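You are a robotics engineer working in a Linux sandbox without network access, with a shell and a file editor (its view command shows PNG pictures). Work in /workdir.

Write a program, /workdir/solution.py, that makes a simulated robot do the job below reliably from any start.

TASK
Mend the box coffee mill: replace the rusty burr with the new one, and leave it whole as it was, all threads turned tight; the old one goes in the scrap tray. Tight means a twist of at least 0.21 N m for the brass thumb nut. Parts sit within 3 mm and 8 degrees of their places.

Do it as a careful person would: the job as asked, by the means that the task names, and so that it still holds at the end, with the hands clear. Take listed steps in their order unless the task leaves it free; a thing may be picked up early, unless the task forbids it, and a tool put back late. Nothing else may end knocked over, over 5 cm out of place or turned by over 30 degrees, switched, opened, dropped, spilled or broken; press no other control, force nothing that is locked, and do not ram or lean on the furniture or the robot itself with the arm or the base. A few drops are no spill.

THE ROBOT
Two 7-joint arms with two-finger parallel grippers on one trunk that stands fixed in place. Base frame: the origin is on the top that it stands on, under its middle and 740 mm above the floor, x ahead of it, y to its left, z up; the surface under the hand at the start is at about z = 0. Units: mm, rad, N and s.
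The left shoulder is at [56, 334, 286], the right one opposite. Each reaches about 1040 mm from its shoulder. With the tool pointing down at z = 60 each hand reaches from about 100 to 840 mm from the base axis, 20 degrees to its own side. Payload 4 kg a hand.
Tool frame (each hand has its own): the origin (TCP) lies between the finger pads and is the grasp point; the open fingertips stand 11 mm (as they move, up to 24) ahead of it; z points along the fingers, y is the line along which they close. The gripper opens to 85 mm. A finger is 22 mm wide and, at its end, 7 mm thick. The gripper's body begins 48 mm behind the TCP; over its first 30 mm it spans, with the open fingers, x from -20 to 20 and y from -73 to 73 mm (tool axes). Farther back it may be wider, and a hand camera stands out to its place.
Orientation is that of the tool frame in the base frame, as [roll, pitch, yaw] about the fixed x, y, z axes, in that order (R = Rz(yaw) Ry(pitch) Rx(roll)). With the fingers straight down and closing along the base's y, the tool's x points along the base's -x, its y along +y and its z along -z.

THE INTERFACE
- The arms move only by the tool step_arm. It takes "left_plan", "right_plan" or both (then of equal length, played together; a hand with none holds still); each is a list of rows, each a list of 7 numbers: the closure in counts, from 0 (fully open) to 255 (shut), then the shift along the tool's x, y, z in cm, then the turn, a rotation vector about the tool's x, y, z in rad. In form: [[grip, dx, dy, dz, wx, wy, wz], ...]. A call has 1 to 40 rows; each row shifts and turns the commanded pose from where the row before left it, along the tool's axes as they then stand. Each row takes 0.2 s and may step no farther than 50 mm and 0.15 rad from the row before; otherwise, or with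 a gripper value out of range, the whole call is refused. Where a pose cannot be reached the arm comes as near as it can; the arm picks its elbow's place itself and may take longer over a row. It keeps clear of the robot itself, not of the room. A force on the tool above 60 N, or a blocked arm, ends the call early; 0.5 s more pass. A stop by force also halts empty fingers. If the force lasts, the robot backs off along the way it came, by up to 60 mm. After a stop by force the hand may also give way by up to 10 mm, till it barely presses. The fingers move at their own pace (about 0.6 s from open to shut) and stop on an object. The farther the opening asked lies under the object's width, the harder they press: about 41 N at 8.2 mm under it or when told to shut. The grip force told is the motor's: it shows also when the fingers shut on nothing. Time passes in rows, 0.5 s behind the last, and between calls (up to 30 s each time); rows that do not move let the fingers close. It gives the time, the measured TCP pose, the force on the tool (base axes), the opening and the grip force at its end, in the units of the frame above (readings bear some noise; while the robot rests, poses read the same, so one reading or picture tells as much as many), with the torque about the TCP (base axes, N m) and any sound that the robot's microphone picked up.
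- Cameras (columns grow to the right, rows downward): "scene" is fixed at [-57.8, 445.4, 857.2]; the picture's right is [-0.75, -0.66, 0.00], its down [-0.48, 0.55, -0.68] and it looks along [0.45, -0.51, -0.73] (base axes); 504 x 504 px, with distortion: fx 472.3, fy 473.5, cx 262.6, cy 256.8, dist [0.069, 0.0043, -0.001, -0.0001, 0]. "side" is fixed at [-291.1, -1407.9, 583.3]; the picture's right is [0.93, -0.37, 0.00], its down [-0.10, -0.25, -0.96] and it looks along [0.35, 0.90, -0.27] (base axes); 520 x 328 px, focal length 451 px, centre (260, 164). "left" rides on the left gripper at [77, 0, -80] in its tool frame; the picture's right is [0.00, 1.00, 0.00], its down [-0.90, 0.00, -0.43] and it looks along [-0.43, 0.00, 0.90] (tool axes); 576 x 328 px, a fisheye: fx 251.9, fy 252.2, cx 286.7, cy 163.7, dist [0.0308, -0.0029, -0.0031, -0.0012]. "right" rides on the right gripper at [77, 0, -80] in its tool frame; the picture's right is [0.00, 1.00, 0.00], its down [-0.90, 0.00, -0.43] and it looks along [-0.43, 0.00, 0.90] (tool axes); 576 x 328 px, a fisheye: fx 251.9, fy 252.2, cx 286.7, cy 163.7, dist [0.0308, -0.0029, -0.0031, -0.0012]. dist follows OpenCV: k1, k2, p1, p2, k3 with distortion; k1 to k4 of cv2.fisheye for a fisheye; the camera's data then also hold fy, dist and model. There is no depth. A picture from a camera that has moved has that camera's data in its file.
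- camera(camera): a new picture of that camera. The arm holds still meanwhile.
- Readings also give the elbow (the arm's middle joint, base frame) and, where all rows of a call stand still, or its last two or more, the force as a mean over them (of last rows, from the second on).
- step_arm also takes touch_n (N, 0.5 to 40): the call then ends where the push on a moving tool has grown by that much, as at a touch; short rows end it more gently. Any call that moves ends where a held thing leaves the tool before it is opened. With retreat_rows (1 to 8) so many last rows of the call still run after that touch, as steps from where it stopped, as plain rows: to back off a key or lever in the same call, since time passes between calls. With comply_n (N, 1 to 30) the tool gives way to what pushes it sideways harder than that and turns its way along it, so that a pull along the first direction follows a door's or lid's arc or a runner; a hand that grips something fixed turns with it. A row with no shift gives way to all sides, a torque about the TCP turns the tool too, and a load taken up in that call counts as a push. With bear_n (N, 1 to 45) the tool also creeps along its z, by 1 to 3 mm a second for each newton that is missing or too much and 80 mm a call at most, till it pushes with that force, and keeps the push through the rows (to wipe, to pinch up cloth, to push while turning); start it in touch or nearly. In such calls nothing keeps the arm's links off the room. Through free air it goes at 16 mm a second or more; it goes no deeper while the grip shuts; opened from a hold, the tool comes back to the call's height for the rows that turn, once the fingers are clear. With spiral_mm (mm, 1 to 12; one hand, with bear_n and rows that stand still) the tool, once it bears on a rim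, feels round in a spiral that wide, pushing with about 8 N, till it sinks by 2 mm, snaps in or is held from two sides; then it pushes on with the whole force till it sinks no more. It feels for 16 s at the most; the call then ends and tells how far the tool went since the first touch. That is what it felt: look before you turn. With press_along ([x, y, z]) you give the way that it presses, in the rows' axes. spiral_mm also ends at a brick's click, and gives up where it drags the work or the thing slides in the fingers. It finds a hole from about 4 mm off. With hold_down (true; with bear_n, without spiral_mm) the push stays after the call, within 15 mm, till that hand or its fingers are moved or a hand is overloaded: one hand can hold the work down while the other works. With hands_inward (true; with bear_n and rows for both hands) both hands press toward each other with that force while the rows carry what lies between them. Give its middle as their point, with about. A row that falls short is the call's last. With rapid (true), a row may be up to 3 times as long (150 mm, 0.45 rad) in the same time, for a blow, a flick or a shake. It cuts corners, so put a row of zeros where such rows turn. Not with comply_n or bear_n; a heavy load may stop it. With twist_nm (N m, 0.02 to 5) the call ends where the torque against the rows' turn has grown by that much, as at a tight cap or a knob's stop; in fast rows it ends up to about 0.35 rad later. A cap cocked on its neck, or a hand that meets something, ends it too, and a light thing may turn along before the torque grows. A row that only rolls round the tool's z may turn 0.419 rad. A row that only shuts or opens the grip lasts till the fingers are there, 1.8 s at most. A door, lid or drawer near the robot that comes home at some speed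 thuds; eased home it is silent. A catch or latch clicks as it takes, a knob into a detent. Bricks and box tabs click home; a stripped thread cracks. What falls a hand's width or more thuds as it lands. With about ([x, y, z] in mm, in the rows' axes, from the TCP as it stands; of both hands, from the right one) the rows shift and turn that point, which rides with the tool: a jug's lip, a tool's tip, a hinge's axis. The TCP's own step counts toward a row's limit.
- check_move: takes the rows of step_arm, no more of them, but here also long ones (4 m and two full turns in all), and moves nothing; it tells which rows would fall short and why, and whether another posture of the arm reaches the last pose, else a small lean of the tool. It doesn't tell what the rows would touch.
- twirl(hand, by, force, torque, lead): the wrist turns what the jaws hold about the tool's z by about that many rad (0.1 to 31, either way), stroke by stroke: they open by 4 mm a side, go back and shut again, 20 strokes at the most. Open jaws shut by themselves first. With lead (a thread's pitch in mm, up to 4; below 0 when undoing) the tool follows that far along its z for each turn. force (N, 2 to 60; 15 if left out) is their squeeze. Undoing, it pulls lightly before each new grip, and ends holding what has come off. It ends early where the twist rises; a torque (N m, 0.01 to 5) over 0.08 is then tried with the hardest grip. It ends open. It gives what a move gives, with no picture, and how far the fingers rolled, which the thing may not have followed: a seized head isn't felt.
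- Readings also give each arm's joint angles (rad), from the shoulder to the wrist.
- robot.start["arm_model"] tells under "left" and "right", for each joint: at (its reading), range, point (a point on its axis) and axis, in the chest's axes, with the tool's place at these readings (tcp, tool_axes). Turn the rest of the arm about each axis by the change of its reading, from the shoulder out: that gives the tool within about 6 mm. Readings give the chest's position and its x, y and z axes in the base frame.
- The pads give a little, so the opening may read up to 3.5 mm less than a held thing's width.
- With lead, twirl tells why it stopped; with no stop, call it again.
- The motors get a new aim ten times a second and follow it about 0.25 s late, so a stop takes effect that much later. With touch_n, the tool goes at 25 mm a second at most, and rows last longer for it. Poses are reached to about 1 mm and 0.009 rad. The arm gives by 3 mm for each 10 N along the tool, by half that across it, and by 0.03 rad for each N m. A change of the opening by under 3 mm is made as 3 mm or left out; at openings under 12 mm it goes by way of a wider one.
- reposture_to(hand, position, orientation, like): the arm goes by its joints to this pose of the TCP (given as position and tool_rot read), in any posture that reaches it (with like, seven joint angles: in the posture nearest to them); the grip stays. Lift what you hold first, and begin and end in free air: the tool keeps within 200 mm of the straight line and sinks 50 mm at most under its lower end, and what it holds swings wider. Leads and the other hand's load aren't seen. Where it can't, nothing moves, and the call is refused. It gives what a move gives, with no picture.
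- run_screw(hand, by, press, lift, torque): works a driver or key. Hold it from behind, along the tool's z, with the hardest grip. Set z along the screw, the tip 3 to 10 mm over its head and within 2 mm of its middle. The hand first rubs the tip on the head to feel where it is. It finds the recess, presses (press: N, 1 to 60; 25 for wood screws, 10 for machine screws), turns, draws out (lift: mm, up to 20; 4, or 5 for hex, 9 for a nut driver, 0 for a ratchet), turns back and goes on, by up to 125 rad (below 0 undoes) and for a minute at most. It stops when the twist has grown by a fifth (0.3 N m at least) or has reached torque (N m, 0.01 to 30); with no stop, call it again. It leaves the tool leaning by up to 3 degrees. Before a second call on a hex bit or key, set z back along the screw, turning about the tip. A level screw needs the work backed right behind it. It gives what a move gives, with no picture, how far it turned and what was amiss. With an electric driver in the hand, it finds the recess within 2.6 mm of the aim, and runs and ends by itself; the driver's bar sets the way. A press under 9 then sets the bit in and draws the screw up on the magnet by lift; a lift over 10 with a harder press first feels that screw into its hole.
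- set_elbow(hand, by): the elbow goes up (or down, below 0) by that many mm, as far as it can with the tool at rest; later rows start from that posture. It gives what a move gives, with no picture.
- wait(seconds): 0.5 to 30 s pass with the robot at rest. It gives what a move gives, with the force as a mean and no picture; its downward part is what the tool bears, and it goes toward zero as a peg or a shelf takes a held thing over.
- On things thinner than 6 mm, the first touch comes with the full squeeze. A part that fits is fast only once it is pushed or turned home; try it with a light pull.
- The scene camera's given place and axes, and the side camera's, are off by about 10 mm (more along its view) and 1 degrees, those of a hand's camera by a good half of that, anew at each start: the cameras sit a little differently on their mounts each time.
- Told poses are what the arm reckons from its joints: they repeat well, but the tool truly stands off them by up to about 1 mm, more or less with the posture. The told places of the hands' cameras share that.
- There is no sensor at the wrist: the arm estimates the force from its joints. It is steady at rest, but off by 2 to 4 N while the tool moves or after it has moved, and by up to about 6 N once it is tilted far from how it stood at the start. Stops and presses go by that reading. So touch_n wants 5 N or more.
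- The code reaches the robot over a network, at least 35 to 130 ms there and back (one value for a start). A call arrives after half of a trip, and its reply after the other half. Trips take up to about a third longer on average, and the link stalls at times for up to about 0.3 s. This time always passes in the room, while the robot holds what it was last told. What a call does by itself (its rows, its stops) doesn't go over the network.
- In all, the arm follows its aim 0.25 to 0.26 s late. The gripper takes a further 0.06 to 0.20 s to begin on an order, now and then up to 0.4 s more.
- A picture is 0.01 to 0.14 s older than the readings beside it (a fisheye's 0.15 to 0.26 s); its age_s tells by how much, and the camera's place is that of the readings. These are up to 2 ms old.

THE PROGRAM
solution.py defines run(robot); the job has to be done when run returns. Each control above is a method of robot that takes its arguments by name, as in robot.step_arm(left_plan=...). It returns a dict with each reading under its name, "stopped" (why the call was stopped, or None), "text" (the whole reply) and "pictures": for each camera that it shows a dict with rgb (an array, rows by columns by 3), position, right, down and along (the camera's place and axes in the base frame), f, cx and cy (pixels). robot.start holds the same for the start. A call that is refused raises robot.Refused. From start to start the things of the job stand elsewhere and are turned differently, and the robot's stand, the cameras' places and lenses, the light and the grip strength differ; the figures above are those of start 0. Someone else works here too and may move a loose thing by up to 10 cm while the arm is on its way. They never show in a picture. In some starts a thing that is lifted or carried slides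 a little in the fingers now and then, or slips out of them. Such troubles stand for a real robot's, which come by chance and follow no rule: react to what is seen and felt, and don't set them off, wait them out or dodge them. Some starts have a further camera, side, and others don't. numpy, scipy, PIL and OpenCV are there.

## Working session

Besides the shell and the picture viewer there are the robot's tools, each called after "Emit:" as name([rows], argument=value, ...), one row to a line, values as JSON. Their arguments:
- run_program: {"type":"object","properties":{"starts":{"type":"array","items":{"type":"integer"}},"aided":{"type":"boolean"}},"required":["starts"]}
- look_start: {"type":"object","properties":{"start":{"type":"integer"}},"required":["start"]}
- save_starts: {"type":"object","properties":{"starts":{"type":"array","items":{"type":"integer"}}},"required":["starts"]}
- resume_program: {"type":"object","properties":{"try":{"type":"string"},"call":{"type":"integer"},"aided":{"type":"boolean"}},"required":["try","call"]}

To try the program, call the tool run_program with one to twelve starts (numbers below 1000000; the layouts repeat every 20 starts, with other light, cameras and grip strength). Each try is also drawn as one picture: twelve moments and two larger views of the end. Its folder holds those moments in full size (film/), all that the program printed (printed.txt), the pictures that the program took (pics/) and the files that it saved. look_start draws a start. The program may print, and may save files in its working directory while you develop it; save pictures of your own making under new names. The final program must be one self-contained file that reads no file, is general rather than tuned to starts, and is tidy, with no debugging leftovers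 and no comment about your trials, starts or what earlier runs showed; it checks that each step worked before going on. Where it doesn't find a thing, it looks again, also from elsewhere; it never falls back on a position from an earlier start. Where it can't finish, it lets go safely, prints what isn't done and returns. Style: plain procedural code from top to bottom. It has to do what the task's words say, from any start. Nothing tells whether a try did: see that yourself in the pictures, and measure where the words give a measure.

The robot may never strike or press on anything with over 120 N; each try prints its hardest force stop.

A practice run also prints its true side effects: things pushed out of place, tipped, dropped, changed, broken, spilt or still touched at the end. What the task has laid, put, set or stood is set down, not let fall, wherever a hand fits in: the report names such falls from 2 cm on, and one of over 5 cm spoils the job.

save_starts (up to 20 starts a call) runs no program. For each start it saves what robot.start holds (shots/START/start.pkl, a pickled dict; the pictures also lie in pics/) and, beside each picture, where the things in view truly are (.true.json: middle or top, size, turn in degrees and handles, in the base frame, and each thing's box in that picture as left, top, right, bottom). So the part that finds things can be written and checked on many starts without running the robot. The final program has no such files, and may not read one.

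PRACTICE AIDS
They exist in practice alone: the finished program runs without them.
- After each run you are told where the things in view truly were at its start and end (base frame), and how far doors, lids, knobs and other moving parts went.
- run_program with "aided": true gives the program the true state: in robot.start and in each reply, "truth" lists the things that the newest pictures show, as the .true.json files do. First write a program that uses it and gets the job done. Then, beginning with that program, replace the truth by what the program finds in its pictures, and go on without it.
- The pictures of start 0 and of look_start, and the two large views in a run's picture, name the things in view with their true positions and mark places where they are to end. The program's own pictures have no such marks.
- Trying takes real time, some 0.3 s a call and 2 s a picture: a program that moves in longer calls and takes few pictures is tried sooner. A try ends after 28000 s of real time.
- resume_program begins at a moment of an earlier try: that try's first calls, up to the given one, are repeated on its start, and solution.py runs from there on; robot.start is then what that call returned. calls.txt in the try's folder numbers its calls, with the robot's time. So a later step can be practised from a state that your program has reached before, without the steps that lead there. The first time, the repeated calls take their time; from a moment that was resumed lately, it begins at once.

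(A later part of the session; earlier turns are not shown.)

Emit:
run_program(starts=[24,25,15,16,1,2,6,7,9,11,13,18], aided=true)

```text
start 24: the program ran to its end; ended at 694 s after 329 calls; force stops 0; side effects: none; picture: runs/024_start24/film.png
truly, at the start (base frame, mm): new burr middle [210.0, 97.0, 20.0], turned -49.0 degrees; grinding ring middle [265.0, 230.0, 79.0], turned -90.0 degrees; brass hopper middle [265.0, 230.0, 110.0], turned -90.0 degrees; spacer sleeve middle [265.0, 230.0, 118.0], turned -90.0 degrees; crank handle middle [265.0, 216.0, 149.0], turned -90.0 degrees; brass thumb nut middle [265.0, 230.0, 157.0], turned -90.0 degrees; rusty burr middle [265.0, 230.0, 78.0], turned -90.0 degrees; scrap tray inside top [305.0, -100.0, 12.0], turned -90.0 degrees; box coffee mill leaflet middle [550.0, 230.0, 133.0], turned -90.0 degrees; scrap tray middle [305.0, -100.0, 20.0], turned -90.0 degrees; box mill body middle [265.0, 230.0, 84.0], turned -90.0 degrees; filter jug lid middle [880.0, 140.0, 393.0], turned 40.0 degrees; box mill drawer middle [258.0, 230.0, 31.0], slid to 0.0 (shut 0.0, open 60.0); filter hopper middle [880.0, 140.0, 313.0], turned 40.0 degrees; green board middle [285.0, 230.0, 4.0], turned -90.0 degrees
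truly, at the end (base frame, mm): new burr middle [265.0, 232.0, 78.0], turned -42.0 degrees; grinding ring middle [264.0, 232.0, 79.0], turned -69.0 degrees; brass hopper middle [265.0, 231.0, 110.0], turned -90.0 degrees; spacer sleeve middle [265.0, 231.0, 118.0], turned -91.0 degrees; crank handle middle [265.0, 218.0, 148.0], turned -91.0 degrees; brass thumb nut middle [265.0, 231.0, 156.0], turned 44.0 degrees; rusty burr middle [302.0, -97.0, 24.0], turned -79.0 degrees; scrap tray inside top [305.0, -99.0, 12.0], turned -90.0 degrees; scrap tray middle [305.0, -99.0, 20.0], turned -90.0 degrees; blue napkin middle [284.0, -321.0, 25.0], its own corners [[300.0, -289.0, 1.0], [394.0, -329.0, 1.0], [316.0, -270.0, 36.0], [164.0, -302.0, 30.0]], 18% lying open; box mill body middle [265.0, 231.0, 84.0], turned -90.0 degrees; box mill drawer middle [258.0, 231.0, 31.0], slid to 0.0 (shut 0.0, open 60.0); green board middle [285.0, 231.0, 4.0], turned -90.0 degrees
truly, parts that move: box mill drawer slides from 0 (shut) to 60 (open) mm: 0 at the start, 0 to 0 on the way, 0 at the end
[308|22] > recover new burr
[334|26] > rescue new burr
[673|53] is_tight  True [-4, -7, -21, -6, -17, -1, -16, -10, -17, -37, -20, -28, -11, -14, -8, -5, -7, -17, -21, -15, -16, -16, -21, -30, -24, 2, -4, -7, -14, -5, 7, 14, 
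The mill is mended and the old burr lies in the scrap tray.
[694|55] end real 1851

start 25: the program ran to its end; ended at 577 s after 286 calls; force stops 0; side effects: none; picture: runs/024_start25/film.png
truly, at the start (base frame, mm): new burr middle [255.0, -85.0, 20.0], turned -90.0 degrees; grinding ring middle [315.0, 130.0, 79.0], turned -90.0 degrees; brass hopper middle [315.0, 130.0, 110.0], turned -90.0 degrees; spacer sleeve middle [315.0, 130.0, 118.0], turned -90.0 degrees; crank handle middle [315.0, 116.0, 149.0], turned -90.0 degrees; brass thumb nut middle [315.0, 130.0, 157.0], turned -90.0 degrees; scrap tray inside top [355.0, -200.0, 12.0], turned -90.0 degrees; scrap tray middle [355.0, -200.0, 20.0], turned -90.0 degrees; box mill body middle [315.0, 130.0, 84.0], turned -90.0 degrees; box coffee mill leaflet middle [600.0, 130.0, 133.0], turned -90.0 degrees; box mill drawer middle [308.0, 130.0, 31.0], slid to 0.0 (shut 0.0, open 60.0); green board middle [335.0, 130.0, 4.0], turned -90.0 degrees; blue napkin middle [334.0, -421.0, 25.0], its own corners [[350.0, -389.0, 1.0], [444.0, -429.0, 1.0], [366.0, -370.0, 36.0], [214.0, -402.0, 30.0]], 18% lying open
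truly, at the end (base frame, mm): new burr middle [314.0, 130.0, 78.0], turned -89.0 degrees; grinding ring middle [314.0, 130.0, 79.0], turned -89.0 degrees; brass hopper middle [315.0, 129.0, 110.0], turned -89.0 degrees; spacer sleeve middle [315.0, 130.0, 118.0], turned -90.0 degrees; crank handle middle [314.0, 116.0, 148.0], turned -91.0 degrees; brass thumb nut middle [315.0, 130.0, 156.0], turned 19.0 degrees; rusty burr middle [354.0, -198.0, 24.0], turned -79.0 degrees; scrap tray inside top [355.0, -200.0, 12.0], turned -90.0 degrees; scrap tray middle [355.0, -200.0, 20.0], turned -90.0 degrees; blue napkin middle [334.0, -421.0, 25.0], its own corners [[350.0, -389.0, 1.0], [444.0, -429.0, 1.0], [366.0, -370.0, 36.0], [214.0, -402.0, 30.0]], 18% lying open; box mill body middle [315.0, 130.0, 84.0], turned -90.0 degrees; box mill drawer middle [308.0, 130.0, 31.0], slid to 0.0 (shut 0.0, open 60.0); green board middle [335.0, 130.0, 4.0], turned -90.0 degrees
truly, parts that move: box mill drawer slides from 0 (shut) to 60 (open) mm: 0 at the start, 0 to 0 on the way, 0 at the end
[557|43] is_tight  True [8, 2, -8, 5, -1, -2, 5, 7, 7, 2, -1, 11, 0, -3, 11, 6, 4, -5, -1, 1, -7, -5, 6, 2, 5, 10, 17, 27, 32, 31, 44, 54, 51]
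The mill is mended and the old burr lies in the scrap tray.
[577|45] end real 1669

start 15: the program ran to its end; ended at 588 s after 289 calls; force stops 0; side effects: none; picture: runs/024_start15/film.png
truly, at the start (base frame, mm): new burr middle [237.0, 59.0, 20.0], turned -39.0 degrees; grinding ring middle [315.0, 230.0, 79.0], turned -90.0 degrees; brass hopper middle [315.0, 230.0, 110.0], turned -90.0 degrees; spacer sleeve middle [315.0, 230.0, 118.0], turned -90.0 degrees; crank handle middle [315.0, 216.0, 149.0], turned -90.0 degrees; brass thumb nut middle [315.0, 230.0, 157.0], turned -90.0 degrees; rusty burr middle [315.0, 230.0, 78.0], turned -90.0 degrees; scrap tray inside top [350.0, -16.0, 12.0], turned -145.0 degrees; scrap tray middle [350.0, -16.0, 20.0], turned -145.0 degrees; box mill body middle [315.0, 230.0, 84.0], turned -90.0 degrees; box mill drawer middle [308.0, 230.0, 31.0], slid to 0.0 (shut 0.0, open 60.0); green board middle [335.0, 230.0, 4.0], turned -90.0 degrees; box coffee mill leaflet middle [600.0, 230.0, 133.0], turned -90.0 degrees
truly, at the end (base frame, mm): new burr middle [316.0, 229.0, 78.0], turned -47.0 degrees; grinding ring middle [317.0, 228.0, 79.0], turned -90.0 degrees; brass hopper middle [316.0, 229.0, 110.0], turned -89.0 degrees; spacer sleeve middle [316.0, 230.0, 118.0], turned -98.0 degrees; crank handle middle [317.0, 216.0, 148.0], turned -89.0 degrees; brass thumb nut middle [316.0, 229.0, 156.0], turned 54.0 degrees; rusty burr middle [350.0, -15.0, 24.0], turned -89.0 degrees; scrap tray inside top [350.0, -16.0, 12.0], turned -145.0 degrees; scrap tray middle [350.0, -16.0, 20.0], turned -145.0 degrees; blue napkin middle [334.0, -321.0, 25.0], its own corners [[350.0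, -289.0, 1.0], [444.0, -329.0, 1.0], [366.0, -270.0, 36.0], [214.0, -302.0, 30.0]], 18% lying open; box mill body middle [316.0, 229.0, 84.0], turned -89.0 degrees; box mill drawer middle [310.0, 229.0, 31.0], slid to 0.0 (shut 0.0, open 60.0); green board middle [335.0, 230.0, 4.0], turned -90.0 degrees; box coffee mill leaflet middle [600.0, 230.0, 133.0], turned -90.0 degrees
truly, parts that move: box mill drawer slides from 0 (shut) to 60 (open) mm: 0 at the start, 0 to 0 on the way, 0 at the end
[569|43] is_tight  True [-11, -4, -7, -10, -11, -10, -17, -3, 7, -6, -7, -14, -18, -18, -13, -13, -21, 7, 12, 10, -7, -14, -9, -3, -5, -7, 3, 5, 2, 16, 12, 20, 25, 26, 37
The mill is mended and the old burr lies in the scrap tray.
[588|45] end real 1715

start 16: the program ran to its end; ended at 580 s after 294 calls; force stops 0; side effects: none; picture: runs/024_start16/film.png
truly, at the start (base frame, mm): new burr middle [215.0, 103.0, 20.0], turned 62.0 degrees; grinding ring middle [265.0, 230.0, 79.0], turned -90.0 degrees; brass hopper middle [265.0, 230.0, 110.0], turned -90.0 degrees; spacer sleeve middle [265.0, 230.0, 118.0], turned -90.0 degrees; crank handle middle [265.0, 216.0, 149.0], turned -90.0 degrees; brass thumb nut middle [265.0, 230.0, 157.0], turned -90.0 degrees; rusty burr middle [265.0, 230.0, 78.0], turned -90.0 degrees; scrap tray inside top [305.0, -100.0, 12.0], turned -90.0 degrees; scrap tray middle [305.0, -100.0, 20.0], turned -90.0 degrees; box coffee mill leaflet middle [558.0, 231.0, 133.0], turned -88.0 degrees; box mill body middle [265.0, 230.0, 84.0], turned -90.0 degrees; box mill drawer middle [258.0, 230.0, 31.0], slid to 0.0 (shut 0.0, open 60.0); green board middle [285.0, 230.0, 4.0], turned -90.0 degrees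; blue napkin middle [284.0, -321.0, 25.0], its own corners [[300.0, -289.0, 1.0], [394.0, -329.0, 1.0], [316.0, -270.0, 36.0], [164.0, -302.0, 30.0]], 18% lying open
truly, at the end (base frame, mm): new burr middle [264.0, 230.0, 78.0], turned 2.0 degrees; grinding ring middle [265.0, 230.0, 79.0], turned -60.0 degrees; brass hopper middle [265.0, 230.0, 110.0], turned -90.0 degrees; spacer sleeve middle [265.0, 230.0, 118.0], turned -91.0 degrees; crank handle middle [265.0, 216.0, 148.0], turned -90.0 degrees; brass thumb nut middle [265.0, 229.0, 156.0], turned 52.0 degrees; rusty burr middle [304.0, -101.0, 24.0], turned -80.0 degrees; scrap tray inside top [305.0, -100.0, 12.0], turned -90.0 degrees; scrap tray middle [305.0, -100.0, 20.0], turned -90.0 degrees; blue napkin middle [284.0, -321.0, 25.0], its own corners [[300.0, -289.0, 1.0], [394.0, -329.0, 1.0], [316.0, -270.0, 36.0], [164.0, -302.0, 30.0]], 18% lying open; box mill body middle [265.0, 229.0, 84.0], turned -90.0 degrees; box mill drawer middle [258.0, 229.0, 31.0], slid to 0.0 (shut 0.0, open 60.0); green board middle [285.0, 230.0, 4.0], turned -90.0 degrees
truly, parts that move: box mill drawer slides from 0 (shut) to 60 (open) mm: 0 at the start, 0 to 0 on the way, 0 at the end
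[562|43] is_tight  True [1, 22, 10, 21, -1, 16, 5, 9, -3, 8, 16, 12, -1, 10, 10, 19, 16, 15, 20, 15, 4, 27, 6, 7, 23, 20, 22, 14, 15, 36, 37, 34, 47, 64, 54]
The mill is mended and the old burr lies in the scrap tray.
[580|45] end real 1673

start 1: the program ran to its end; ended at 587 s after 298 calls; force stops 0; side effects: none; picture: runs/024_start1/film.png
truly, at the start (base frame, mm): new burr middle [208.0, -63.0, 20.0], turned 28.0 degrees; grinding ring middle [265.0, 180.0, 79.0], turned -90.0 degrees; brass hopper middle [265.0, 180.0, 110.0], turned -90.0 degrees; spacer sleeve middle [265.0, 180.0, 118.0], turned -90.0 degrees; crank handle middle [265.0, 166.0, 149.0], turned -90.0 degrees; brass thumb nut middle [265.0, 180.0, 157.0], turned -90.0 degrees; scrap tray inside top [305.0, -150.0, 12.0], turned -90.0 degrees; scrap tray middle [305.0, -150.0, 20.0], turned -90.0 degrees; box coffee mill leaflet middle [559.0, 199.0, 133.0], turned -90.0 degrees; box mill body middle [265.0, 180.0, 84.0], turned -90.0 degrees; box mill drawer middle [258.0, 180.0, 31.0], slid to 0.0 (shut 0.0, open 60.0); green board middle [285.0, 180.0, 4.0], turned -90.0 degrees; instant coffee jar lid middle [870.0, 370.0, 256.0], turned 180.0 degrees
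truly, at the end (base frame, mm): new burr middle [264.0, 179.0, 78.0], turned 15.0 degrees; grinding ring middle [264.0, 179.0, 79.0], turned -88.0 degrees; brass hopper middle [264.0, 179.0, 110.0], turned -90.0 degrees; spacer sleeve middle [264.0, 179.0, 118.0], turned -90.0 degrees; crank handle middle [265.0, 166.0, 148.0], turned -89.0 degrees; brass thumb nut middle [264.0, 179.0, 156.0], turned 31.0 degrees; rusty burr middle [305.0, -152.0, 24.0], turned -78.0 degrees; scrap tray inside top [305.0, -150.0, 12.0], turned -90.0 degrees; scrap tray middle [305.0, -150.0, 20.0], turned -90.0 degrees; blue napkin middle [284.0, -371.0, 25.0], its own corners [[300.0, -339.0, 1.0], [394.0, -379.0, 1.0], [316.0, -320.0, 36.0], [164.0, -352.0, 30.0]], 18% lying open; box mill body middle [264.0, 179.0, 84.0], turned -89.0 degrees; box mill drawer middle [257.0, 178.0, 31.0], slid to 0.0 (shut 0.0, open 60.0); green board middle [285.0, 180.0, 4.0], turned -90.0 degrees
truly, parts that move: box mill drawer slides from 0 (shut) to 60 (open) mm: 0 at the start, 0 to 0 on the way, 0 at the end
[567|43] is_tight  True [7, -3, -1, 4, 5, 4, -1, -4, -2, 3, 6, 1, -2, 10, 13, 5, -2, 8, 6, 6, 1, -3, 8, 16, 5, 18, 20, 16, 33, 31, 45, 50, 30, 21, 39, 44, 65, 40, 34, 38,
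The mill is mended and the old burr lies in the scrap tray.
[587|45] end real 1672

start 2: the program ran to its end; ended at 753 s after 285 calls; force stops 0; side effects: mill hopper is still touched; picture: runs/024_start2/film.png
truly, at the start (base frame, mm): new burr middle [269.0, 14.0, 20.0], turned 86.0 degrees; grinding ring middle [315.0, 130.0, 79.0], turned -90.0 degrees; brass hopper middle [315.0, 130.0, 110.0], turned -90.0 degrees; spacer sleeve middle [315.0, 130.0, 118.0], turned -90.0 degrees; crank handle middle [315.0, 116.0, 149.0], turned -90.0 degrees; brass thumb nut middle [315.0, 130.0, 157.0], turned -90.0 degrees; scrap tray inside top [273.0, -176.0, 12.0], turned -171.0 degrees; box mill body middle [315.0, 130.0, 84.0], turned -90.0 degrees; scrap tray middle [273.0, -176.0, 20.0], turned -171.0 degrees; box mill drawer middle [308.0, 130.0, 31.0], slid to 0.0 (shut 0.0, open 60.0); green board middle [335.0, 130.0, 4.0], turned -90.0 degrees; box coffee mill leaflet middle [610.0, 118.0, 133.0], turned -90.0 degrees
truly, at the end (base frame, mm): new burr middle [208.0, -32.0, 20.0], turned 85.0 degrees; grinding ring middle [314.0, 131.0, 79.0], turned -105.0 degrees; brass hopper middle [419.0, -56.0, 327.0], turned -89.0 degrees; spacer sleeve middle [449.0, 95.0, 24.0], turned -89.0 degrees; crank handle middle [353.0, -22.0, 23.0], turned -119.0 degrees; brass thumb nut middle [449.0, 155.0, 17.0], turned -64.0 degrees; rusty burr middle [315.0, 131.0, 78.0], turned -100.0 degrees; scrap tray inside top [273.0, -176.0, 12.0], turned -171.0 degrees; box coffee mill leaflet middle [610.0, 118.0, 133.0], turned -90.0 degrees; box mill body middle [316.0, 130.0, 84.0], turned -89.0 degrees; box mill drawer middle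 [309.0, 130.0, 31.0], slid to 0.0 (shut 0.0, open 60.0); scrap tray middle [273.0, -176.0, 20.0], turned -171.0 degrees; green board middle [335.0, 130.0, 4.0], turned -90.0 degrees
truly, parts that move: box mill drawer slides from 0 (shut) to 60 (open) mm: 0 at the start, 0 to 0 on the way, 0 at the end
[293|21] > recover new burr
[303|22] NOTE ["right hand out of reach, approached as far as the arm can: row 22 (row 22: the arm would meet the robot's body; short by 0.0 mm and 0.105 rad)"] [68.1, -9
[314|22] NOTE ["right hand out of reach, approached as far as the arm can: row 28 (row 28: the arm would meet the robot's body; short by 0.0 mm and 0.105 rad)"] [67.5, -9
[332|22] NOTE ["right hand out of reach, approached as far as the arm can: row 21 (row 21: the arm would meet the robot's body; short by 0.0 mm and 0.105 rad)"] [67.4, -9
[364|25] NOTE ['right hand out of reach, approached as far as the arm can: row 6 (row 6: joint 1 at its end (1 is at the shoulder); short by 19.0 mm and 0.087 rad)'] [339
[370|25] NOTE ['right hand out of reach, approached as far as the arm can: row 6 (row 6: joint 1 at its end (1 is at the shoulder); short by 20.0 mm and 0.087 rad)'] [340
[384|25] NOTE ['right hand out of reach, approached as far as the arm can: row 14 (row 14: joint 6 at its end (1 is at the shoulder); short by 20.0 mm and 0.052 rad)'] [1
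The new burr slipped out of the fingers.
[563|41] > recover new burr
Not done, from putting the mill together with the new burr on: the way to [315. 131. 205.] is barred
Traceback (most recent call last):
  File "solution.py", line 1695, in run
    try: _run(robot)
         ~~~~^^^^^^^
  File "solution.py", line 1622, in run
    withdraw()
    ~~~~~~~~^^
  File "solution.py", line 1584, in withdraw
    put_down(S['yaw'], S['lean'])
    ~~~~~~~~^^^^^^^^^^^^^^^^^^^^^
  File "solution.py", line 1109, in put_down
    touch_down(wanted, lean)
    ~~~~~~~~~~^^^^^^^^^^^^^^
  File "solution.py", line 1655, in g
    try: r=f(*a,**k)
           ~^^^^^^^^
  File "solution.py", line 1096, in touch_down
    position, yaw = free_spot(wanted, lean, avoid)
                    ~~~~~~~~~^^^^^^^^^^^^^^^^^^^^^
  File "solution.py", line 1655, in g
    try: r=f(*a,**k)
           ~^^^^^^^^
  File "solution.py", line 1082, in free_spot
    stations = [(position, yaw, lean)] + [(position, yaw, 0)] * (lean > 50)
                                         ~~~~~~~~~~~~~~~~~~~~~^~~~~~~~~~~~~
TypeError: can't multiply sequence by non-int of type 'numpy.bool'
[753|65] end real 1696

start 6: the program ran to its end; ended at 583 s after 287 calls; force stops 0; side effects: none; picture: runs/024_start6/film.png
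truly, at the start (base frame, mm): new burr middle [206.0, -70.0, 20.0], turned 160.0 degrees; grinding ring middle [265.0, 180.0, 79.0], turned -90.0 degrees; brass hopper middle [265.0, 180.0, 110.0], turned -90.0 degrees; spacer sleeve middle [265.0, 180.0, 118.0], turned -90.0 degrees; crank handle middle [265.0, 166.0, 149.0], turned -90.0 degrees; brass thumb nut middle [265.0, 180.0, 157.0], turned -90.0 degrees; scrap tray inside top [305.0, -150.0, 12.0], turned -90.0 degrees; scrap tray middle [305.0, -150.0, 20.0], turned -90.0 degrees; box coffee mill leaflet middle [558.0, 231.0, 133.0], turned -90.0 degrees; box mill body middle [265.0, 180.0, 84.0], turned -90.0 degrees; box mill drawer middle [258.0, 180.0, 31.0], slid to 0.0 (shut 0.0, open 60.0); green board middle [285.0, 180.0, 4.0], turned -90.0 degrees
truly, at the end (base frame, mm): new burr middle [265.0, 181.0, 78.0], turned 150.0 degrees; grinding ring middle [265.0, 181.0, 79.0], turned -91.0 degrees; brass hopper middle [265.0, 181.0, 110.0], turned -91.0 degrees; spacer sleeve middle [266.0, 181.0, 118.0], turned -90.0 degrees; crank handle middle [266.0, 167.0, 148.0], turned -90.0 degrees; brass thumb nut middle [265.0, 180.0, 156.0], turned 33.0 degrees; rusty burr middle [305.0, -150.0, 24.0], turned -80.0 degrees; scrap tray inside top [305.0, -150.0, 12.0], turned -90.0 degrees; scrap tray middle [305.0, -150.0, 20.0], turned -90.0 degrees; blue napkin middle [284.0, -371.0, 25.0], its own corners [[300.0, -339.0, 1.0], [394.0, -379.0, 1.0], [316.0, -320.0, 36.0], [164.0, -352.0, 30.0]], 18% lying open; box mill body middle [265.0, 180.0, 84.0], turned -90.0 degrees; box mill drawer middle [258.0, 180.0, 31.0], slid to 0.0 (shut 0.0, open 60.0); green board middle [285.0, 180.0,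 4.0], turned -90.0 degrees
truly, parts that move: box mill drawer slides from 0 (shut) to 60 (open) mm: 0 at the start, 0 to 0 on the way, 0 at the end
[321|23] NOTE ['the right tool went since the first touch: [0.3, -2.8, -79.8]'] [269.0, 172.4, 104.9] 36.9 [0.7, -2.4, -2.1]
[563|43] is_tight  True [-7, -2, -9, -1, 1, -10, 0, -3, 1, -15, -9, -8, 7, 11, 4, -5, -7, -1, 0, 0, -3, -1, 0, 6, -2, 6, 8, 21, 38, 42, 50]
The mill is mended and the old burr lies in the scrap tray.
[583|45] end real 1638

start 7: the program ran to its end; ended at 584 s after 292 calls; force stops 0; side effects: none; picture: runs/024_start7/film.png
truly, at the start (base frame, mm): new burr middle [213.0, -226.0, 20.0], turned -136.0 degrees; grinding ring middle [265.0, 80.0, 79.0], turned -90.0 degrees; brass hopper middle [265.0, 80.0, 110.0], turned -90.0 degrees; spacer sleeve middle [265.0, 80.0, 118.0], turned -90.0 degrees; crank handle middle [265.0, 66.0, 149.0], turned -90.0 degrees; brass thumb nut middle [265.0, 80.0, 157.0], turned -90.0 degrees; scrap tray inside top [305.0, -250.0, 12.0], turned -90.0 degrees; scrap tray middle [305.0, -250.0, 20.0], turned -90.0 degrees; box coffee mill leaflet middle [557.0, 22.0, 133.0], turned -90.0 degrees; box mill body middle [265.0, 80.0, 84.0], turned -90.0 degrees; box mill drawer middle [258.0, 80.0, 31.0], slid to 0.0 (shut 0.0, open 60.0); green board middle [285.0, 80.0, 4.0], turned -90.0 degrees; blue napkin middle [284.0, -471.0, 25.0], its own corners [[300.0, -439.0, 1.0], [394.0, -479.0, 1.0], [316.0, -420.0, 36.0], [164.0, -452.0, 30.0]], 18% lying open
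truly, at the end (base frame, mm): new burr middle [265.0, 80.0, 78.0], turned 164.0 degrees; grinding ring middle [264.0, 81.0, 79.0], turned -89.0 degrees; brass hopper middle [265.0, 80.0, 110.0], turned -89.0 degrees; spacer sleeve middle [265.0, 80.0, 118.0], turned -87.0 degrees; crank handle middle [265.0, 67.0, 148.0], turned -90.0 degrees; brass thumb nut middle [265.0, 80.0, 156.0], turned 7.0 degrees; rusty burr middle [305.0, -249.0, 24.0], turned -80.0 degrees; scrap tray inside top [305.0, -250.0, 12.0], turned -90.0 degrees; scrap tray middle [305.0, -250.0, 20.0], turned -90.0 degrees; blue napkin middle [284.0, -471.0, 25.0], its own corners [[300.0, -439.0, 1.0], [394.0, -479.0, 1.0], [316.0, -420.0, 36.0], [164.0, -452.0, 30.0]], 18% lying open; box mill body middle [265.0, 80.0, 84.0], turned -89.0 degrees; box coffee mill leaflet middle [557.0, 22.0, 133.0], turned -90.0 degrees; box mill drawer middle [258.0, 80.0, 31.0], slid to 0.0 (shut 0.0, open 60.0); green board middle [285.0, 80.0, 4.0], turned -90.0 degrees
truly, parts that move: box mill drawer slides from 0 (shut) to 60 (open) mm: 0 at the start, 0 to 0 on the way, 0 at the end
[317|23] NOTE ['the right tool went since the first touch: [0.4, -1.0, -80.0]'] [269.3, 72.3, 105.2] 35.6 [1.7, 0.0, 4.0]
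[451|43] NOTE ['the right tool went since the first touch: [0.3, -1.2, 0.2]', 'stopped in row 2 (right hand): it sank and bears again, or is held from two sides; the comm
[565|43] is_tight  True [-1, -6, -2, 4, -10, 9, 0, -3, 8, 13, 11, -7, 5, 5, 2, 2, 7, 5, 0, 4, -12, 2, -10, -4, 0, -2, 7, 22, 30, 42, 45, 41, 48, 53]
The mill is mended and the old burr lies in the scrap tray.
[584|45] end real 1765

start 9: the program ran to its end; ended at 819 s after 381 calls; force stops 0; side effects: none; picture: runs/024_start9/film.png
truly, at the start (base frame, mm): new burr middle [191.0, 29.0, 20.0], turned -14.0 degrees; grinding ring middle [265.0, 180.0, 79.0], turned -90.0 degrees; brass hopper middle [265.0, 180.0, 110.0], turned -90.0 degrees; spacer sleeve middle [265.0, 180.0, 118.0], turned -90.0 degrees; crank handle middle [265.0, 166.0, 149.0], turned -90.0 degrees; brass thumb nut middle [265.0, 180.0, 157.0], turned -90.0 degrees; scrap tray inside top [305.0, -150.0, 12.0], turned -90.0 degrees; box coffee mill leaflet middle [557.0, 175.0, 133.0], turned -88.0 degrees; scrap tray middle [305.0, -150.0, 20.0], turned -90.0 degrees; box mill body middle [265.0, 180.0, 84.0], turned -90.0 degrees; box mill drawer middle [258.0, 180.0, 31.0], slid to 0.0 (shut 0.0, open 60.0); green board middle [285.0, 180.0, 4.0], turned -90.0 degrees; instant coffee jar lid middle [870.0, 370.0, 256.0], turned 180.0 degrees
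truly, at the end (base frame, mm): new burr middle [265.0, 181.0, 78.0], turned -95.0 degrees; grinding ring middle [265.0, 182.0, 79.0], turned -90.0 degrees; brass hopper middle [265.0, 181.0, 110.0], turned -90.0 degrees; spacer sleeve middle [265.0, 181.0, 118.0], turned -90.0 degrees; crank handle middle [265.0, 167.0, 148.0], turned -90.0 degrees; brass thumb nut middle [265.0, 180.0, 156.0], turned 28.0 degrees; rusty burr middle [306.0, -149.0, 24.0], turned -79.0 degrees; scrap tray inside top [305.0, -150.0, 12.0], turned -90.0 degrees; scrap tray middle [305.0, -150.0, 20.0], turned -90.0 degrees; blue napkin middle [284.0, -371.0, 25.0], its own corners [[300.0, -339.0, 1.0], [394.0, -379.0, 1.0], [316.0, -320.0, 36.0], [164.0, -352.0, 30.0]], 18% lying open; box mill body middle [265.0, 180.0, 84.0], turned -89.0 degrees; box mill drawer middle [259.0, 180.0, 31.0], slid to 0.0 (shut 0.0, open 60.0); green board middle [285.0, 180.0, 4.0], turned -90.0 degrees
truly, parts that move: box mill drawer slides from 0 (shut) to 60 (open) mm: 0 at the start, 0 to 0 on the way, 0 at the end
[331|23] NOTE ['the right tool went since the first touch: [0.3, -1.5, -79.7]'] [269.6, 172.7, 104.5] 36.8 [-2.1, -2.2, -1.2]
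[454|42] > recover nut
[472|46] > rescue nut
[519|50] > rescue nut
[556|51] NOTE ['right hand out of reach, approached as far as the arm can: row 5 (row 5: joint 4 at its end (1 is at the shoulder); short by 1.0 mm and 0.087 rad)'] [396.
[562|51] NOTE ['right hand out of reach, approached as far as the arm can: row 5 (row 5: joint 4 at its end (1 is at the shoulder); short by 1.0 mm and 0.087 rad)'] [396.
[572|51] NOTE ['right hand out of reach, approached as far as the arm can: row 9 (row 9: joint 6 at its end (1 is at the shoulder); short by 6.0 mm and 0.017 rad)'] [369.
[582|53] > rescue nut
[615|53] NOTE ['right hand out of reach, approached as far as the arm can: row 7 (row 7: joint 4 at its end (1 is at the shoulder); short by 19.0 mm and 0.0 rad)'] [389.5
[616|53] NOTE ['right hand out of reach, approached as far as the arm can: row 1 (row 1: joint 4 at its end (1 is at the shoulder); short by 16.0 mm and 0.0 rad)'] [389.5
[799|60] is_tight  True [8, 15, 0, 14, 4, 2, 14, 10, 19, 16, 11, 7, 5, 6, 8, 13, 8, 8, 4, 9, 8, 3, 16, 10, 12, 12, 19, 21, 39, 35, 45, 50, 55, 48, 69, 70]
The mill is mended and the old burr lies in the scrap tray.
[819|62] end real 2097

start 11: the program ran to its end; ended at 604 s after 296 calls; force stops 0; side effects: none; picture: runs/024_start11/film.png
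truly, at the start (base frame, mm): new burr middle [202.0, -157.0, 20.0], turned -64.0 degrees; grinding ring middle [265.0, 30.0, 79.0], turned -90.0 degrees; brass hopper middle [265.0, 30.0, 110.0], turned -90.0 degrees; spacer sleeve middle [265.0, 30.0, 118.0], turned -90.0 degrees; crank handle middle [265.0, 16.0, 149.0], turned -90.0 degrees; brass thumb nut middle [265.0, 30.0, 157.0], turned -90.0 degrees; rusty burr middle [265.0, 30.0, 78.0], turned -90.0 degrees; scrap tray inside top [222.0, -272.0, 12.0], turned 92.0 degrees; box coffee mill leaflet middle [559.0, 50.0, 133.0], turned -90.0 degrees; box mill body middle [265.0, 30.0, 84.0], turned -90.0 degrees; box mill drawer middle [258.0, 30.0, 31.0], slid to 0.0 (shut 0.0, open 60.0); green board middle [285.0, 30.0, 4.0], turned -90.0 degrees; blue napkin middle [284.0, -521.0, 25.0], its own corners [[300.0, -489.0, 1.0], [394.0, -529.0, 1.0], [316.0, -470.0, 36.0], [164.0, -502.0, 30.0]], 18% lying open
truly, at the end (base frame, mm): new burr middle [264.0, 32.0, 78.0], turned -144.0 degrees; grinding ring middle [264.0, 33.0, 79.0], turned -107.0 degrees; brass hopper middle [264.0, 32.0, 110.0], turned -87.0 degrees; spacer sleeve middle [264.0, 32.0, 118.0], turned -88.0 degrees; crank handle middle [264.0, 18.0, 148.0], turned -89.0 degrees; brass thumb nut middle [264.0, 31.0, 156.0], turned 21.0 degrees; rusty burr middle [223.0, -269.0, 24.0], turned -67.0 degrees; scrap tray inside top [222.0, -272.0, 12.0], turned 92.0 degrees; scrap tray middle [222.0, -272.0, 20.0], turned 92.0 degrees; blue napkin middle [284.0, -521.0, 25.0], its own corners [[300.0, -489.0, 1.0], [394.0, -529.0, 1.0], [316.0, -470.0, 36.0], [164.0, -502.0, 30.0]], 18% lying open; box mill body middle [264.0, 31.0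, 84.0], turned -88.0 degrees; box mill drawer middle [257.0, 31.0, 31.0], slid to 0.0 (shut 0.0, open 60.0); green board middle [285.0, 30.0, 4.0], turned -90.0 degrees
truly, parts that move: box mill drawer slides from 0 (shut) to 60 (open) mm: 0 at the start, 0 to 0 on the way, 0 at the end
[45|5] NOTE ['right hand out of reach, approached as far as the arm can: row 6 (row 6: joint 1 at its end (1 is at the shoulder); short by 2.0 mm and 0.105 rad)'] [260.8,
[50|5] NOTE ['right hand out of reach, approached as far as the arm can: row 6 (row 6: joint 1 at its end (1 is at the shoulder); short by 0.0 mm and 0.105 rad)'] [260.2,
[585|43] is_tight  True [4, 10, -9, -2, 7, 7, 11, 11, 11, 1, 5, 0, -2, 4, -5, 1, 8, 14, 7, -3, 0, 12, 3, 8, 15, 5, 19, 24, 38, 38, 49, 50]
The mill is mended and the old burr lies in the scrap tray.
[604|45] end real 1649

start 13: the program ran to its end; ended at 611 s after 312 calls; force stops 0; side effects: none; picture: runs/024_start13/film.png
truly, at the start (base frame, mm): new burr middle [195.0, -47.0, 20.0], turned -174.0 degrees; grinding ring middle [265.0, 130.0, 79.0], turned -90.0 degrees; brass hopper middle [265.0, 130.0, 110.0], turned -90.0 degrees; spacer sleeve middle [265.0, 130.0, 118.0], turned -90.0 degrees; crank handle middle [265.0, 116.0, 149.0], turned -90.0 degrees; brass thumb nut middle [265.0, 130.0, 157.0], turned -90.0 degrees; rusty burr middle [265.0, 130.0, 78.0], turned -90.0 degrees; scrap tray inside top [305.0, -200.0, 12.0], turned -90.0 degrees; box coffee mill leaflet middle [550.0, 130.0, 133.0], turned -90.0 degrees; box mill body middle [265.0, 130.0, 84.0], turned -90.0 degrees; box mill drawer middle [258.0, 130.0, 31.0], slid to 0.0 (shut 0.0, open 60.0); scrap tray middle [305.0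, -200.0, 20.0], turned -90.0 degrees; green board middle [285.0, 130.0, 4.0], turned -90.0 degrees
truly, at the end (base frame, mm): new burr middle [265.0, 131.0, 78.0], turned 165.0 degrees; grinding ring middle [265.0, 130.0, 79.0], turned -89.0 degrees; brass hopper middle [265.0, 131.0, 110.0], turned -91.0 degrees; spacer sleeve middle [266.0, 131.0, 118.0], turned -90.0 degrees; crank handle middle [265.0, 117.0, 148.0], turned -90.0 degrees; brass thumb nut middle [265.0, 130.0, 156.0], turned 25.0 degrees; rusty burr middle [304.0, -197.0, 24.0], turned -80.0 degrees; scrap tray inside top [305.0, -200.0, 12.0], turned -90.0 degrees; scrap tray middle [305.0, -200.0, 20.0], turned -90.0 degrees; blue napkin middle [284.0, -421.0, 25.0], its own corners [[300.0, -389.0, 1.0], [394.0, -429.0, 1.0], [316.0, -370.0, 36.0], [164.0, -402.0, 30.0]], 18% lying open; box mill body middle [265.0, 130.0, 84.0], turned -89.0 degrees; box mill drawer middle [258.0, 130.0, 31.0], slid to 0.0 (shut 0.0, open 60.0); green board middle [285.0, 130.0, 4.0], turned -90.0 degrees
truly, parts that move: box mill drawer slides from 0 (shut) to 60 (open) mm: 0 at the start, 0 to 0 on the way, 0 at the end
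[343|27] NOTE ['the right tool went since the first touch: [0.2, -1.1, -78.9]'] [268.9, 122.9, 105.1] 35.7 [0.1, 1.3, 2.8]
[591|47] is_tight  True [-2, -9, -11, -18, -14, -12, -12, -19, -5, -3, -1, 0, -10, -14, -8, -14, -24, -10, -6, 3, -4, -14, -14, -17, -4, 9, 6, 4, 6, 25, 30, 44, 28, 15, 1
The mill is mended and the old burr lies in the scrap tray.
[611|49] end real 1787

start 18: the program ran to its end; ended at 620 s after 344 calls; force stops 0; side effects: none; picture: runs/024_start18/film.png
truly, at the start (base frame, mm): new burr middle [243.0, -157.0, 20.0], turned 136.0 degrees; grinding ring middle [315.0, 130.0, 79.0], turned -90.0 degrees; brass hopper middle [315.0, 130.0, 110.0], turned -90.0 degrees; spacer sleeve middle [315.0, 130.0, 118.0], turned -90.0 degrees; crank handle middle [315.0, 116.0, 149.0], turned -90.0 degrees; brass thumb nut middle [315.0, 130.0, 157.0], turned -90.0 degrees; scrap tray inside top [355.0, -200.0, 12.0], turned -90.0 degrees; box mill body middle [315.0, 130.0, 84.0], turned -90.0 degrees; box coffee mill leaflet middle [608.0, 146.0, 133.0], turned -91.0 degrees; box mill drawer middle [308.0, 130.0, 31.0], slid to 0.0 (shut 0.0, open 60.0); green board middle [335.0, 130.0, 4.0], turned -90.0 degrees; scrap tray middle [355.0, -200.0, 20.0], turned -90.0 degrees
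truly, at the end (base frame, mm): new burr middle [315.0, 131.0, 78.0], turned 116.0 degrees; grinding ring middle [314.0, 131.0, 79.0], turned -91.0 degrees; brass hopper middle [315.0, 130.0, 110.0], turned -91.0 degrees; spacer sleeve middle [315.0, 131.0, 118.0], turned -92.0 degrees; crank handle middle [315.0, 117.0, 148.0], turned -92.0 degrees; brass thumb nut middle [315.0, 130.0, 156.0], turned 14.0 degrees; rusty burr middle [356.0, -200.0, 24.0], turned -80.0 degrees; scrap tray inside top [355.0, -200.0, 12.0], turned -90.0 degrees; scrap tray middle [355.0, -200.0, 20.0], turned -90.0 degrees; blue napkin middle [334.0, -421.0, 25.0], its own corners [[350.0, -389.0, 1.0], [444.0, -429.0, 1.0], [366.0, -370.0, 36.0], [214.0, -402.0, 30.0]], 18% lying open; box mill body middle [315.0, 130.0, 84.0], turned -90.0 degrees; box mill drawer middle [308.0, 130.0, 31.0], slid to 0.0 (shut 0.0, open 60.0); green board middle [335.0, 130.0, 4.0], turned -90.0 degrees
truly, parts that move: box mill drawer slides from 0 (shut) to 60 (open) mm: 0 at the start, 0 to 0 on the way, 0 at the end
[555|43] is_tight  False [4, 4, 1, -16, 7, 15, 27, 29, 18, 18, 15, 15, 18, -7, -3, 9, 11, 17, 15, -1, -4, 4, -5, 4, 5, 8, -3, 18, 31, 36, 41, 22, 35, 40, 33, 27, 8, 17, 2
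[601|43] is_tight  True [4, 4, 1, -16, 7, 15, 27, 29, 18, 18, 15, 15, 18, -7, -3, 9, 11, 17, 15, -1, -4, 4, -5, 4, 5, 8, -3, 18, 31, 36, 41, 22, 35, 40, 33, 27, 8, 17, 28
The mill is mended and the old burr lies in the scrap tray.
[620|45] end real 1785
```

```bash
cd /workdir; sed -n '/> bring\|scrap old/,$p' runs/024_start2/trace.txt | grep -E '^\[[0-9]+\|' | sed 's/np.float64//g; s/np.int64//g; s/array//g; s/  */ /g' | cut -c1-200 | head -130
```

```text
[281|18] > scrap old burr
[285|18] travel [ 278.3 -183.8 85.8] -60 44 J [-0.9 1.2 -1.3 2.2 0.6 0.8 1.4]
[289|19] lower 0.03 [-2.8, 1.4, 3.5] xy [0.2 0.4]
[291|20] recognise old burr True 0.73 err [0.1 1.1 0. ] tilt 0/0 h 1/-89
[291|20] < scrap old burr True
[291|20] > pick_up new burr
[291|20] > approach new burr
[293|20] travel [272.8 7.7 84.5] -60 44 J [-0.3 1.1 -1.1 2.1 0.6 0.4 1.1]
[293|21] recognise new burr False err [62.8 48.7 0. ] tilt 0/0 h -0/92
[293|21] > recover new burr
[294|21] > hunt new burr
[297|21] travel [286.8 -16.5 315. ] -60 25 J [-0.4 0.6 -1.6 1.7 0.3 1.1 0.9]
[297|22] strangers [[203.0, -34.0]]
[297|22] > look_round 
[303|22] NOTE ["right hand out of reach, approached as far as the arm can: row 22 (row 22: the arm would meet the robot's body; short by 0.0 mm and 0.105 rad)"] [68.1, -9.9, 315.8] 85.1 [-1.0, 0.3, -0
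[314|22] NOTE ["right hand out of reach, approached as far as the arm can: row 28 (row 28: the arm would meet the robot's body; short by 0.0 mm and 0.105 rad)"] [67.5, -9.7, 314.0] 85.1 [0.2, 2.0, 0.4
[319|22] > untwist 
[332|22] NOTE ["right hand out of reach, approached as far as the arm can: row 21 (row 21: the arm would meet the robot's body; short by 0.0 mm and 0.105 rad)"] [67.4, -9.3, 360.3] 85.1 [1.0, 0.5, -1.
[340|22] travel [244. 14.6 110. ] -130 0 J [ 1.2 0.5 0.2 2. -0.1 0.7 -0.1]
[345|23] travel [225. -92.9 110. ] -250 0 J [ 1.6 0.4 0.8 2.3 -0.5 0.6 -1.7]
[345|24] < look_round 2
[345|24] fit_anyhow new burr [203.5 -33.7 25. ] 38.32 0.46 [206.1 -32.5 20.7] tilt 1 h -57 true [[206.0, -34.0, 20.0], 0]
[362|24] travel [344.8 -29.3 315. ] -15 25 J [ 3. -1. 1.5 1.4 0.6 1.7 1.5]
[362|25] strangers [[203.0, -33.0]]
[362|25] changes [[63.0, 335.0], [193.0, -33.0], [191.0, -47.0]]
[362|25] > look_round 
[364|25] NOTE ['right hand out of reach, approached as far as the arm can: row 6 (row 6: joint 1 at its end (1 is at the shoulder); short by 19.0 mm and 0.087 rad)'] [339.4, -24.3, 315.2] 85.1 [-0.8, 
[370|25] NOTE ['right hand out of reach, approached as far as the arm can: row 6 (row 6: joint 1 at its end (1 is at the shoulder); short by 20.0 mm and 0.087 rad)'] [340.0, -24.5, 315.1] 85.1 [-0.1, 
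[373|25] > untwist 
[384|25] NOTE ['right hand out of reach, approached as far as the arm can: row 14 (row 14: joint 6 at its end (1 is at the shoulder); short by 20.0 mm and 0.052 rad)'] [1.2, 293.7, 361.1] 85.1 [-0.6, 
[392|25] NOTE ['right hand out of reach, approached as far as the arm can: row 15 (row 15: the arm would meet the other arm; short by 7.0 mm and 0.0 rad)'] [98.6, 236.2, 188.3] 85.1 [-2.9, 1.6, 0.3]
[401|25] NOTE ['right hand out of reach, approached as far as the arm can: row 20 (row 20: the arm would meet the other arm; short by 6.0 mm and 0.0 rad)'] [99.1, 236.6, 187.9] 85.1 [-2.3, 0.8, 1.3]
[405|25] > untwist 
[411|25] NOTE ['right hand out of reach, approached as far as the arm can: row 15 (row 15: the arm would meet the other arm; short by 7.0 mm and 0.0 rad)'] [99.6, 236.3, 188.0] 85.1 [-1.1, 1.7, 1.2]
[415|25] < look_round 0
[417|25] travel [310. 114. 315.] -90 25 J [ 0.8 0.3 -0.1 1.6 -0.3 0.9 0.8]
[417|26] strangers [[201.0, -33.0]]
[417|26] changes []
[422|26] travel [275.2 9.3 315. ] -195 25 J [ 1.6 0.2 0.4 1.7 0.4 1.2 -1.7]
[422|27] strangers [[203.0, -33.0]]
[422|27] changes [[195.0, -33.0]]
[426|27] travel [ 310. -236. 315.] -90 25 J [ 2. -1. 0.9 2. 0.6 1.4 0.4]
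[426|28] strangers [[202.0, -32.0]]
[426|28] changes [[193.0, -30.0]]
[426|28] > look_round 
[434|28] travel [206.8 25.6 105. ] -10 0 J [ 1.5 0.5 0.5 2. -0.3 0.7 2.1]
[439|29] travel [309.3 62.9 105. ] -130 0 J [ 1.6 0.8 1. 1.8 -0.8 1. 0.5]
[443|30] travel [290.4 -44.5 105. ] -250 0 J [ 1.8 0.9 1.5 2.1 -1. 1.2 -1. ]
[443|31] < look_round 3
[443|31] fit_anyhow new burr [268.8 14.7 20. ] -16.37 0.23 [213.4 -38.1 29.6] tilt 66 h 142 true [[206.0, -34.0, 20.0], 0]
[443|31] > look_round 
[465|31] travel [254. 141.8 188. ] -10 0 J [ 1.5 0.6 0.5 1.5 -0.3 1.1 2. ]
[470|32] travel [356.6 179.2 188. ] -130 0 J [ 1.5 0.9 0.9 1.1 -0.7 1.4 0.3]
[475|33] travel [337.6 71.7 188. ] -250 0 J [ 1.7 0.9 1.4 1.6 -0.9 1.5 -1.4]
[475|34] < look_round 3
[475|34] fit_anyhow new burr [316.1 130.9 103. ] -21.32 0.18 [296.5 142.5 158.2] tilt 59 h -167 true [[206.0, -34.0, 20.0], 0]
[475|34] > look_round 
[493|34] travel [426.6 -56. 143. ] -10 0 J [ 0.9 0.5 0.4 1.7 -0.3 0.9 2.6]
[498|35] travel [415.2 -60.2 143. ] -130 0 J [ 1.3 0.7 1. 1.8 -0.6 1. 0.8]
[502|36] travel [417.3 -48.2 143. ] -250 0 J [ 1.4 1. 1.4 1.8 -1. 1.4 -1. ]
[502|37] < look_round 3
[502|37] fit_anyhow new burr [419.7 -54.8 23. ] -5.99 0.24 [409.5 -32. 32.8] tilt 78 h -61 true [[206.0, -34.0, 20.0], 0]
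[502|37] > look_round 
[526|37] travel [ 279.7 -176.4 143. ] -10 0 J [ 1.1 0.2 0.6 2.3 -0.2 0.7 2.6]
[531|38] travel [ 313.3 -126.9 108. ] -130 0 J [ 1.4 0.5 1. 2.2 -0.6 0.7 0.9]
[536|39] travel [ 294.4 -234.4 108. ] -250 0 J [ 1.4 0.7 1.6 2.4 -0.9 1. -0.4]
[536|40] < look_round 3
[536|40] fit_anyhow new burr [ 272.8 -175.2 23. ] 17.56 0.38 [ 273.1 -173.7 32.5] tilt 7 h 138 true [[206.0, -34.0, 20.0], 0]
[536|40] < approach new burr False
[536|40] > approach new burr
[555|40] travel [211.1 -38.5 84.5] -50 44 J [ 0.3 0.7 -0.2 2.3 -1.1 0.7 2.8]
[555|41] recognise new burr True 0.66 err [1. 1.4 0. ] tilt 0/0 h -4/92
[555|41] < approach new burr True
[559|41] descend True [-0.2 -0.1 -0.5] [-2.4, 2.7, 2.0]
[561|41] seize new burr True 36.3 42.5 [-2.2, 2.9, 2.1] yaw -50
[563|41] NOTE ['stopped in row 6 (right hand): the held thing left the tool; the commanded pose is now the measured one'] [212.2, -39.0, 83.9] 25.5 [-2.1, 1.8, 1.1]
[563|41] > recover new burr
[564|41] > hunt new burr
[567|41] travel [230.4 -60.3 315. ] -50 25 J [ 0.3 0. -0.3 1.9 -0.4 1.3 1.8]
[567|42] strangers [[206.0, -30.0], [246.0, -155.0]]
[567|42] > look_round 
[570|42] travel [212.6 -31.3 145. ] -10 0 J [ 0.7 0.3 -0.5 2.1 0.2 0.8 1.6]
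[575|43] travel [246.2 18.2 110. ] -130 0 J [ 1.1 0.5 0. 2. -0. 0.7 -0.2]
[580|44] travel [227.3 -89.3 110. ] -250 0 J [ 1.5 0.3 0.6 2.3 -0.4 0.6 -1.8]
[580|45] < look_round 3
[580|45] fit_anyhow new burr [205.7 -30.1 25. ] 78.53 0.52 [207.8 -30.5 20.4] tilt 3 h -24 true [[208.0, -32.0, 20.0], 0]
[580|45] > look_round 
[601|45] travel [ 253.3 -156.2 145. ] -10 0 J [ 0.7 0.2 -0.1 2.3 0. 0.7 2.2]
[606|46] travel [ 286.9 -106.7 110. ] -130 0 J [ 1. 0.4 0.4 2.2 -0.2 0.6 0.3]
[610|47] travel [ 293.5 -284.6 79. ] -70 45 J [-0.6 0.7 -0.2 2.2 -0.5 0.9 2.8]
[610|48] < look_round 3
[610|48] fit_anyhow new burr [ 246.4 -155. 25. ] 24.48 0.46 [ 271.5 -169.3 22.3] tilt 5 h 66 true [[208.0, -32.0, 20.0], 0]
[627|48] travel [344.8 -29.3 315. ] -15 25 J [ 0.2 0.5 -0.6 1.3 -0.1 1.6 2.1]
[627|49] strangers [[205.0, -32.0]]
[627|49] changes [[195.0, -32.0]]
[631|49] travel [310. 114. 315.] -90 25 J [ 0.6 0.3 -0.3 1.6 -0.2 0.9 0.7]
[631|50] strangers [[205.0, -32.0]]
[631|50] changes []
[635|50] travel [275.2 9.3 315. ] -195 25 J [ 1.4 0.2 0.1 1.7 0.4 1.3 -1.7]
[635|51] strangers [[206.0, -31.0]]
[635|51] changes []
[640|51] travel [ 310. -236. 315.] -90 25 J [ 1.9 -0.9 0.9 2. 0.5 1.3 0.5]
[640|52] strangers [[205.0, -29.0]]
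[640|52] changes [[195.0, -27.0]]
[640|52] > look_round 
[645|52] travel [ 279.7 -176.4 143. ] -10 0 J [ 2.7 -1. 1.3 2.3 1. 1.4 1.1]
[649|53] travel [ 313.3 -126.9 108. ] -130 0 J [ 3. -0.6 2. 2.2 0.8 0.8 -0.6]
[654|54] travel [ 294.4 -234.4 108. ] -250 0 J [ 2.8 -0.3 2.3 2.4 0.5 0.5 -2.1]
[654|55] < look_round 3
[654|55] fit_anyhow new burr [ 272.8 -175.2 23. ] 24.07 0.61 [ 275.4 -176.4 25. ] tilt 6 h 150 true [[208.0, -32.0, 20.0], 0]
[654|55] > pick_up new burr
[654|55] > approach new burr
[678|55] travel [ 281.7 -183.1 84.5] -50 44 J [ 2.3 -1.6 1.5 2.2 0.9 1.2 1.1]
[678|56] recognise new burr True 0.69 err [ 66.4 -143.9 4. ] tilt 0/0 h -125/85
[678|56] < approach new burr True
[682|56] descend True [ 0. -0.5 0.1] [-3.4, 1.9, 2.3]
[684|56] seize new burr True 36.3 43.1 [-3.5, 2.1, 2.4] yaw -50
[685|56] > slide_on new burr
[685|57] check_grasp True 0.65 off [0.4 0.5 0.5] err [ 66.1 -143.6 51. ] tilt 0/0 h -124/85
[685|57] > line_up new burr
[690|57] travel [349.6 71.5 202. ] -60 44 J [ 2.9 -1.3 1.5 1.8 0.8 1. 0.7]
[690|58] check_grasp True 0.59 off [0.4 0.8 1. ] err [138.6 111. 168.4] tilt 0/0 h -135/85
[690|58] check_mill True 0.62 err [0.1 0.9 0. ] tilt 0/0 h 1/-89
[690|58] < line_up new burr True
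[697|58] lower 1.21 [-0.5, 0.1, 2.5] xy [0.3 0.5]
[700|59] check_mill True 0.83 err [-0.1 1. 0. ] tilt 0/0 h 1/-89
[700|59] check_on_shaft new burr True 0.72 err [107.9 163. 58. ] tilt 0/0 h -135/85
[700|59] < slide_on new burr True
[700|59] > pick_up ring
[700|59] > approach ring
```

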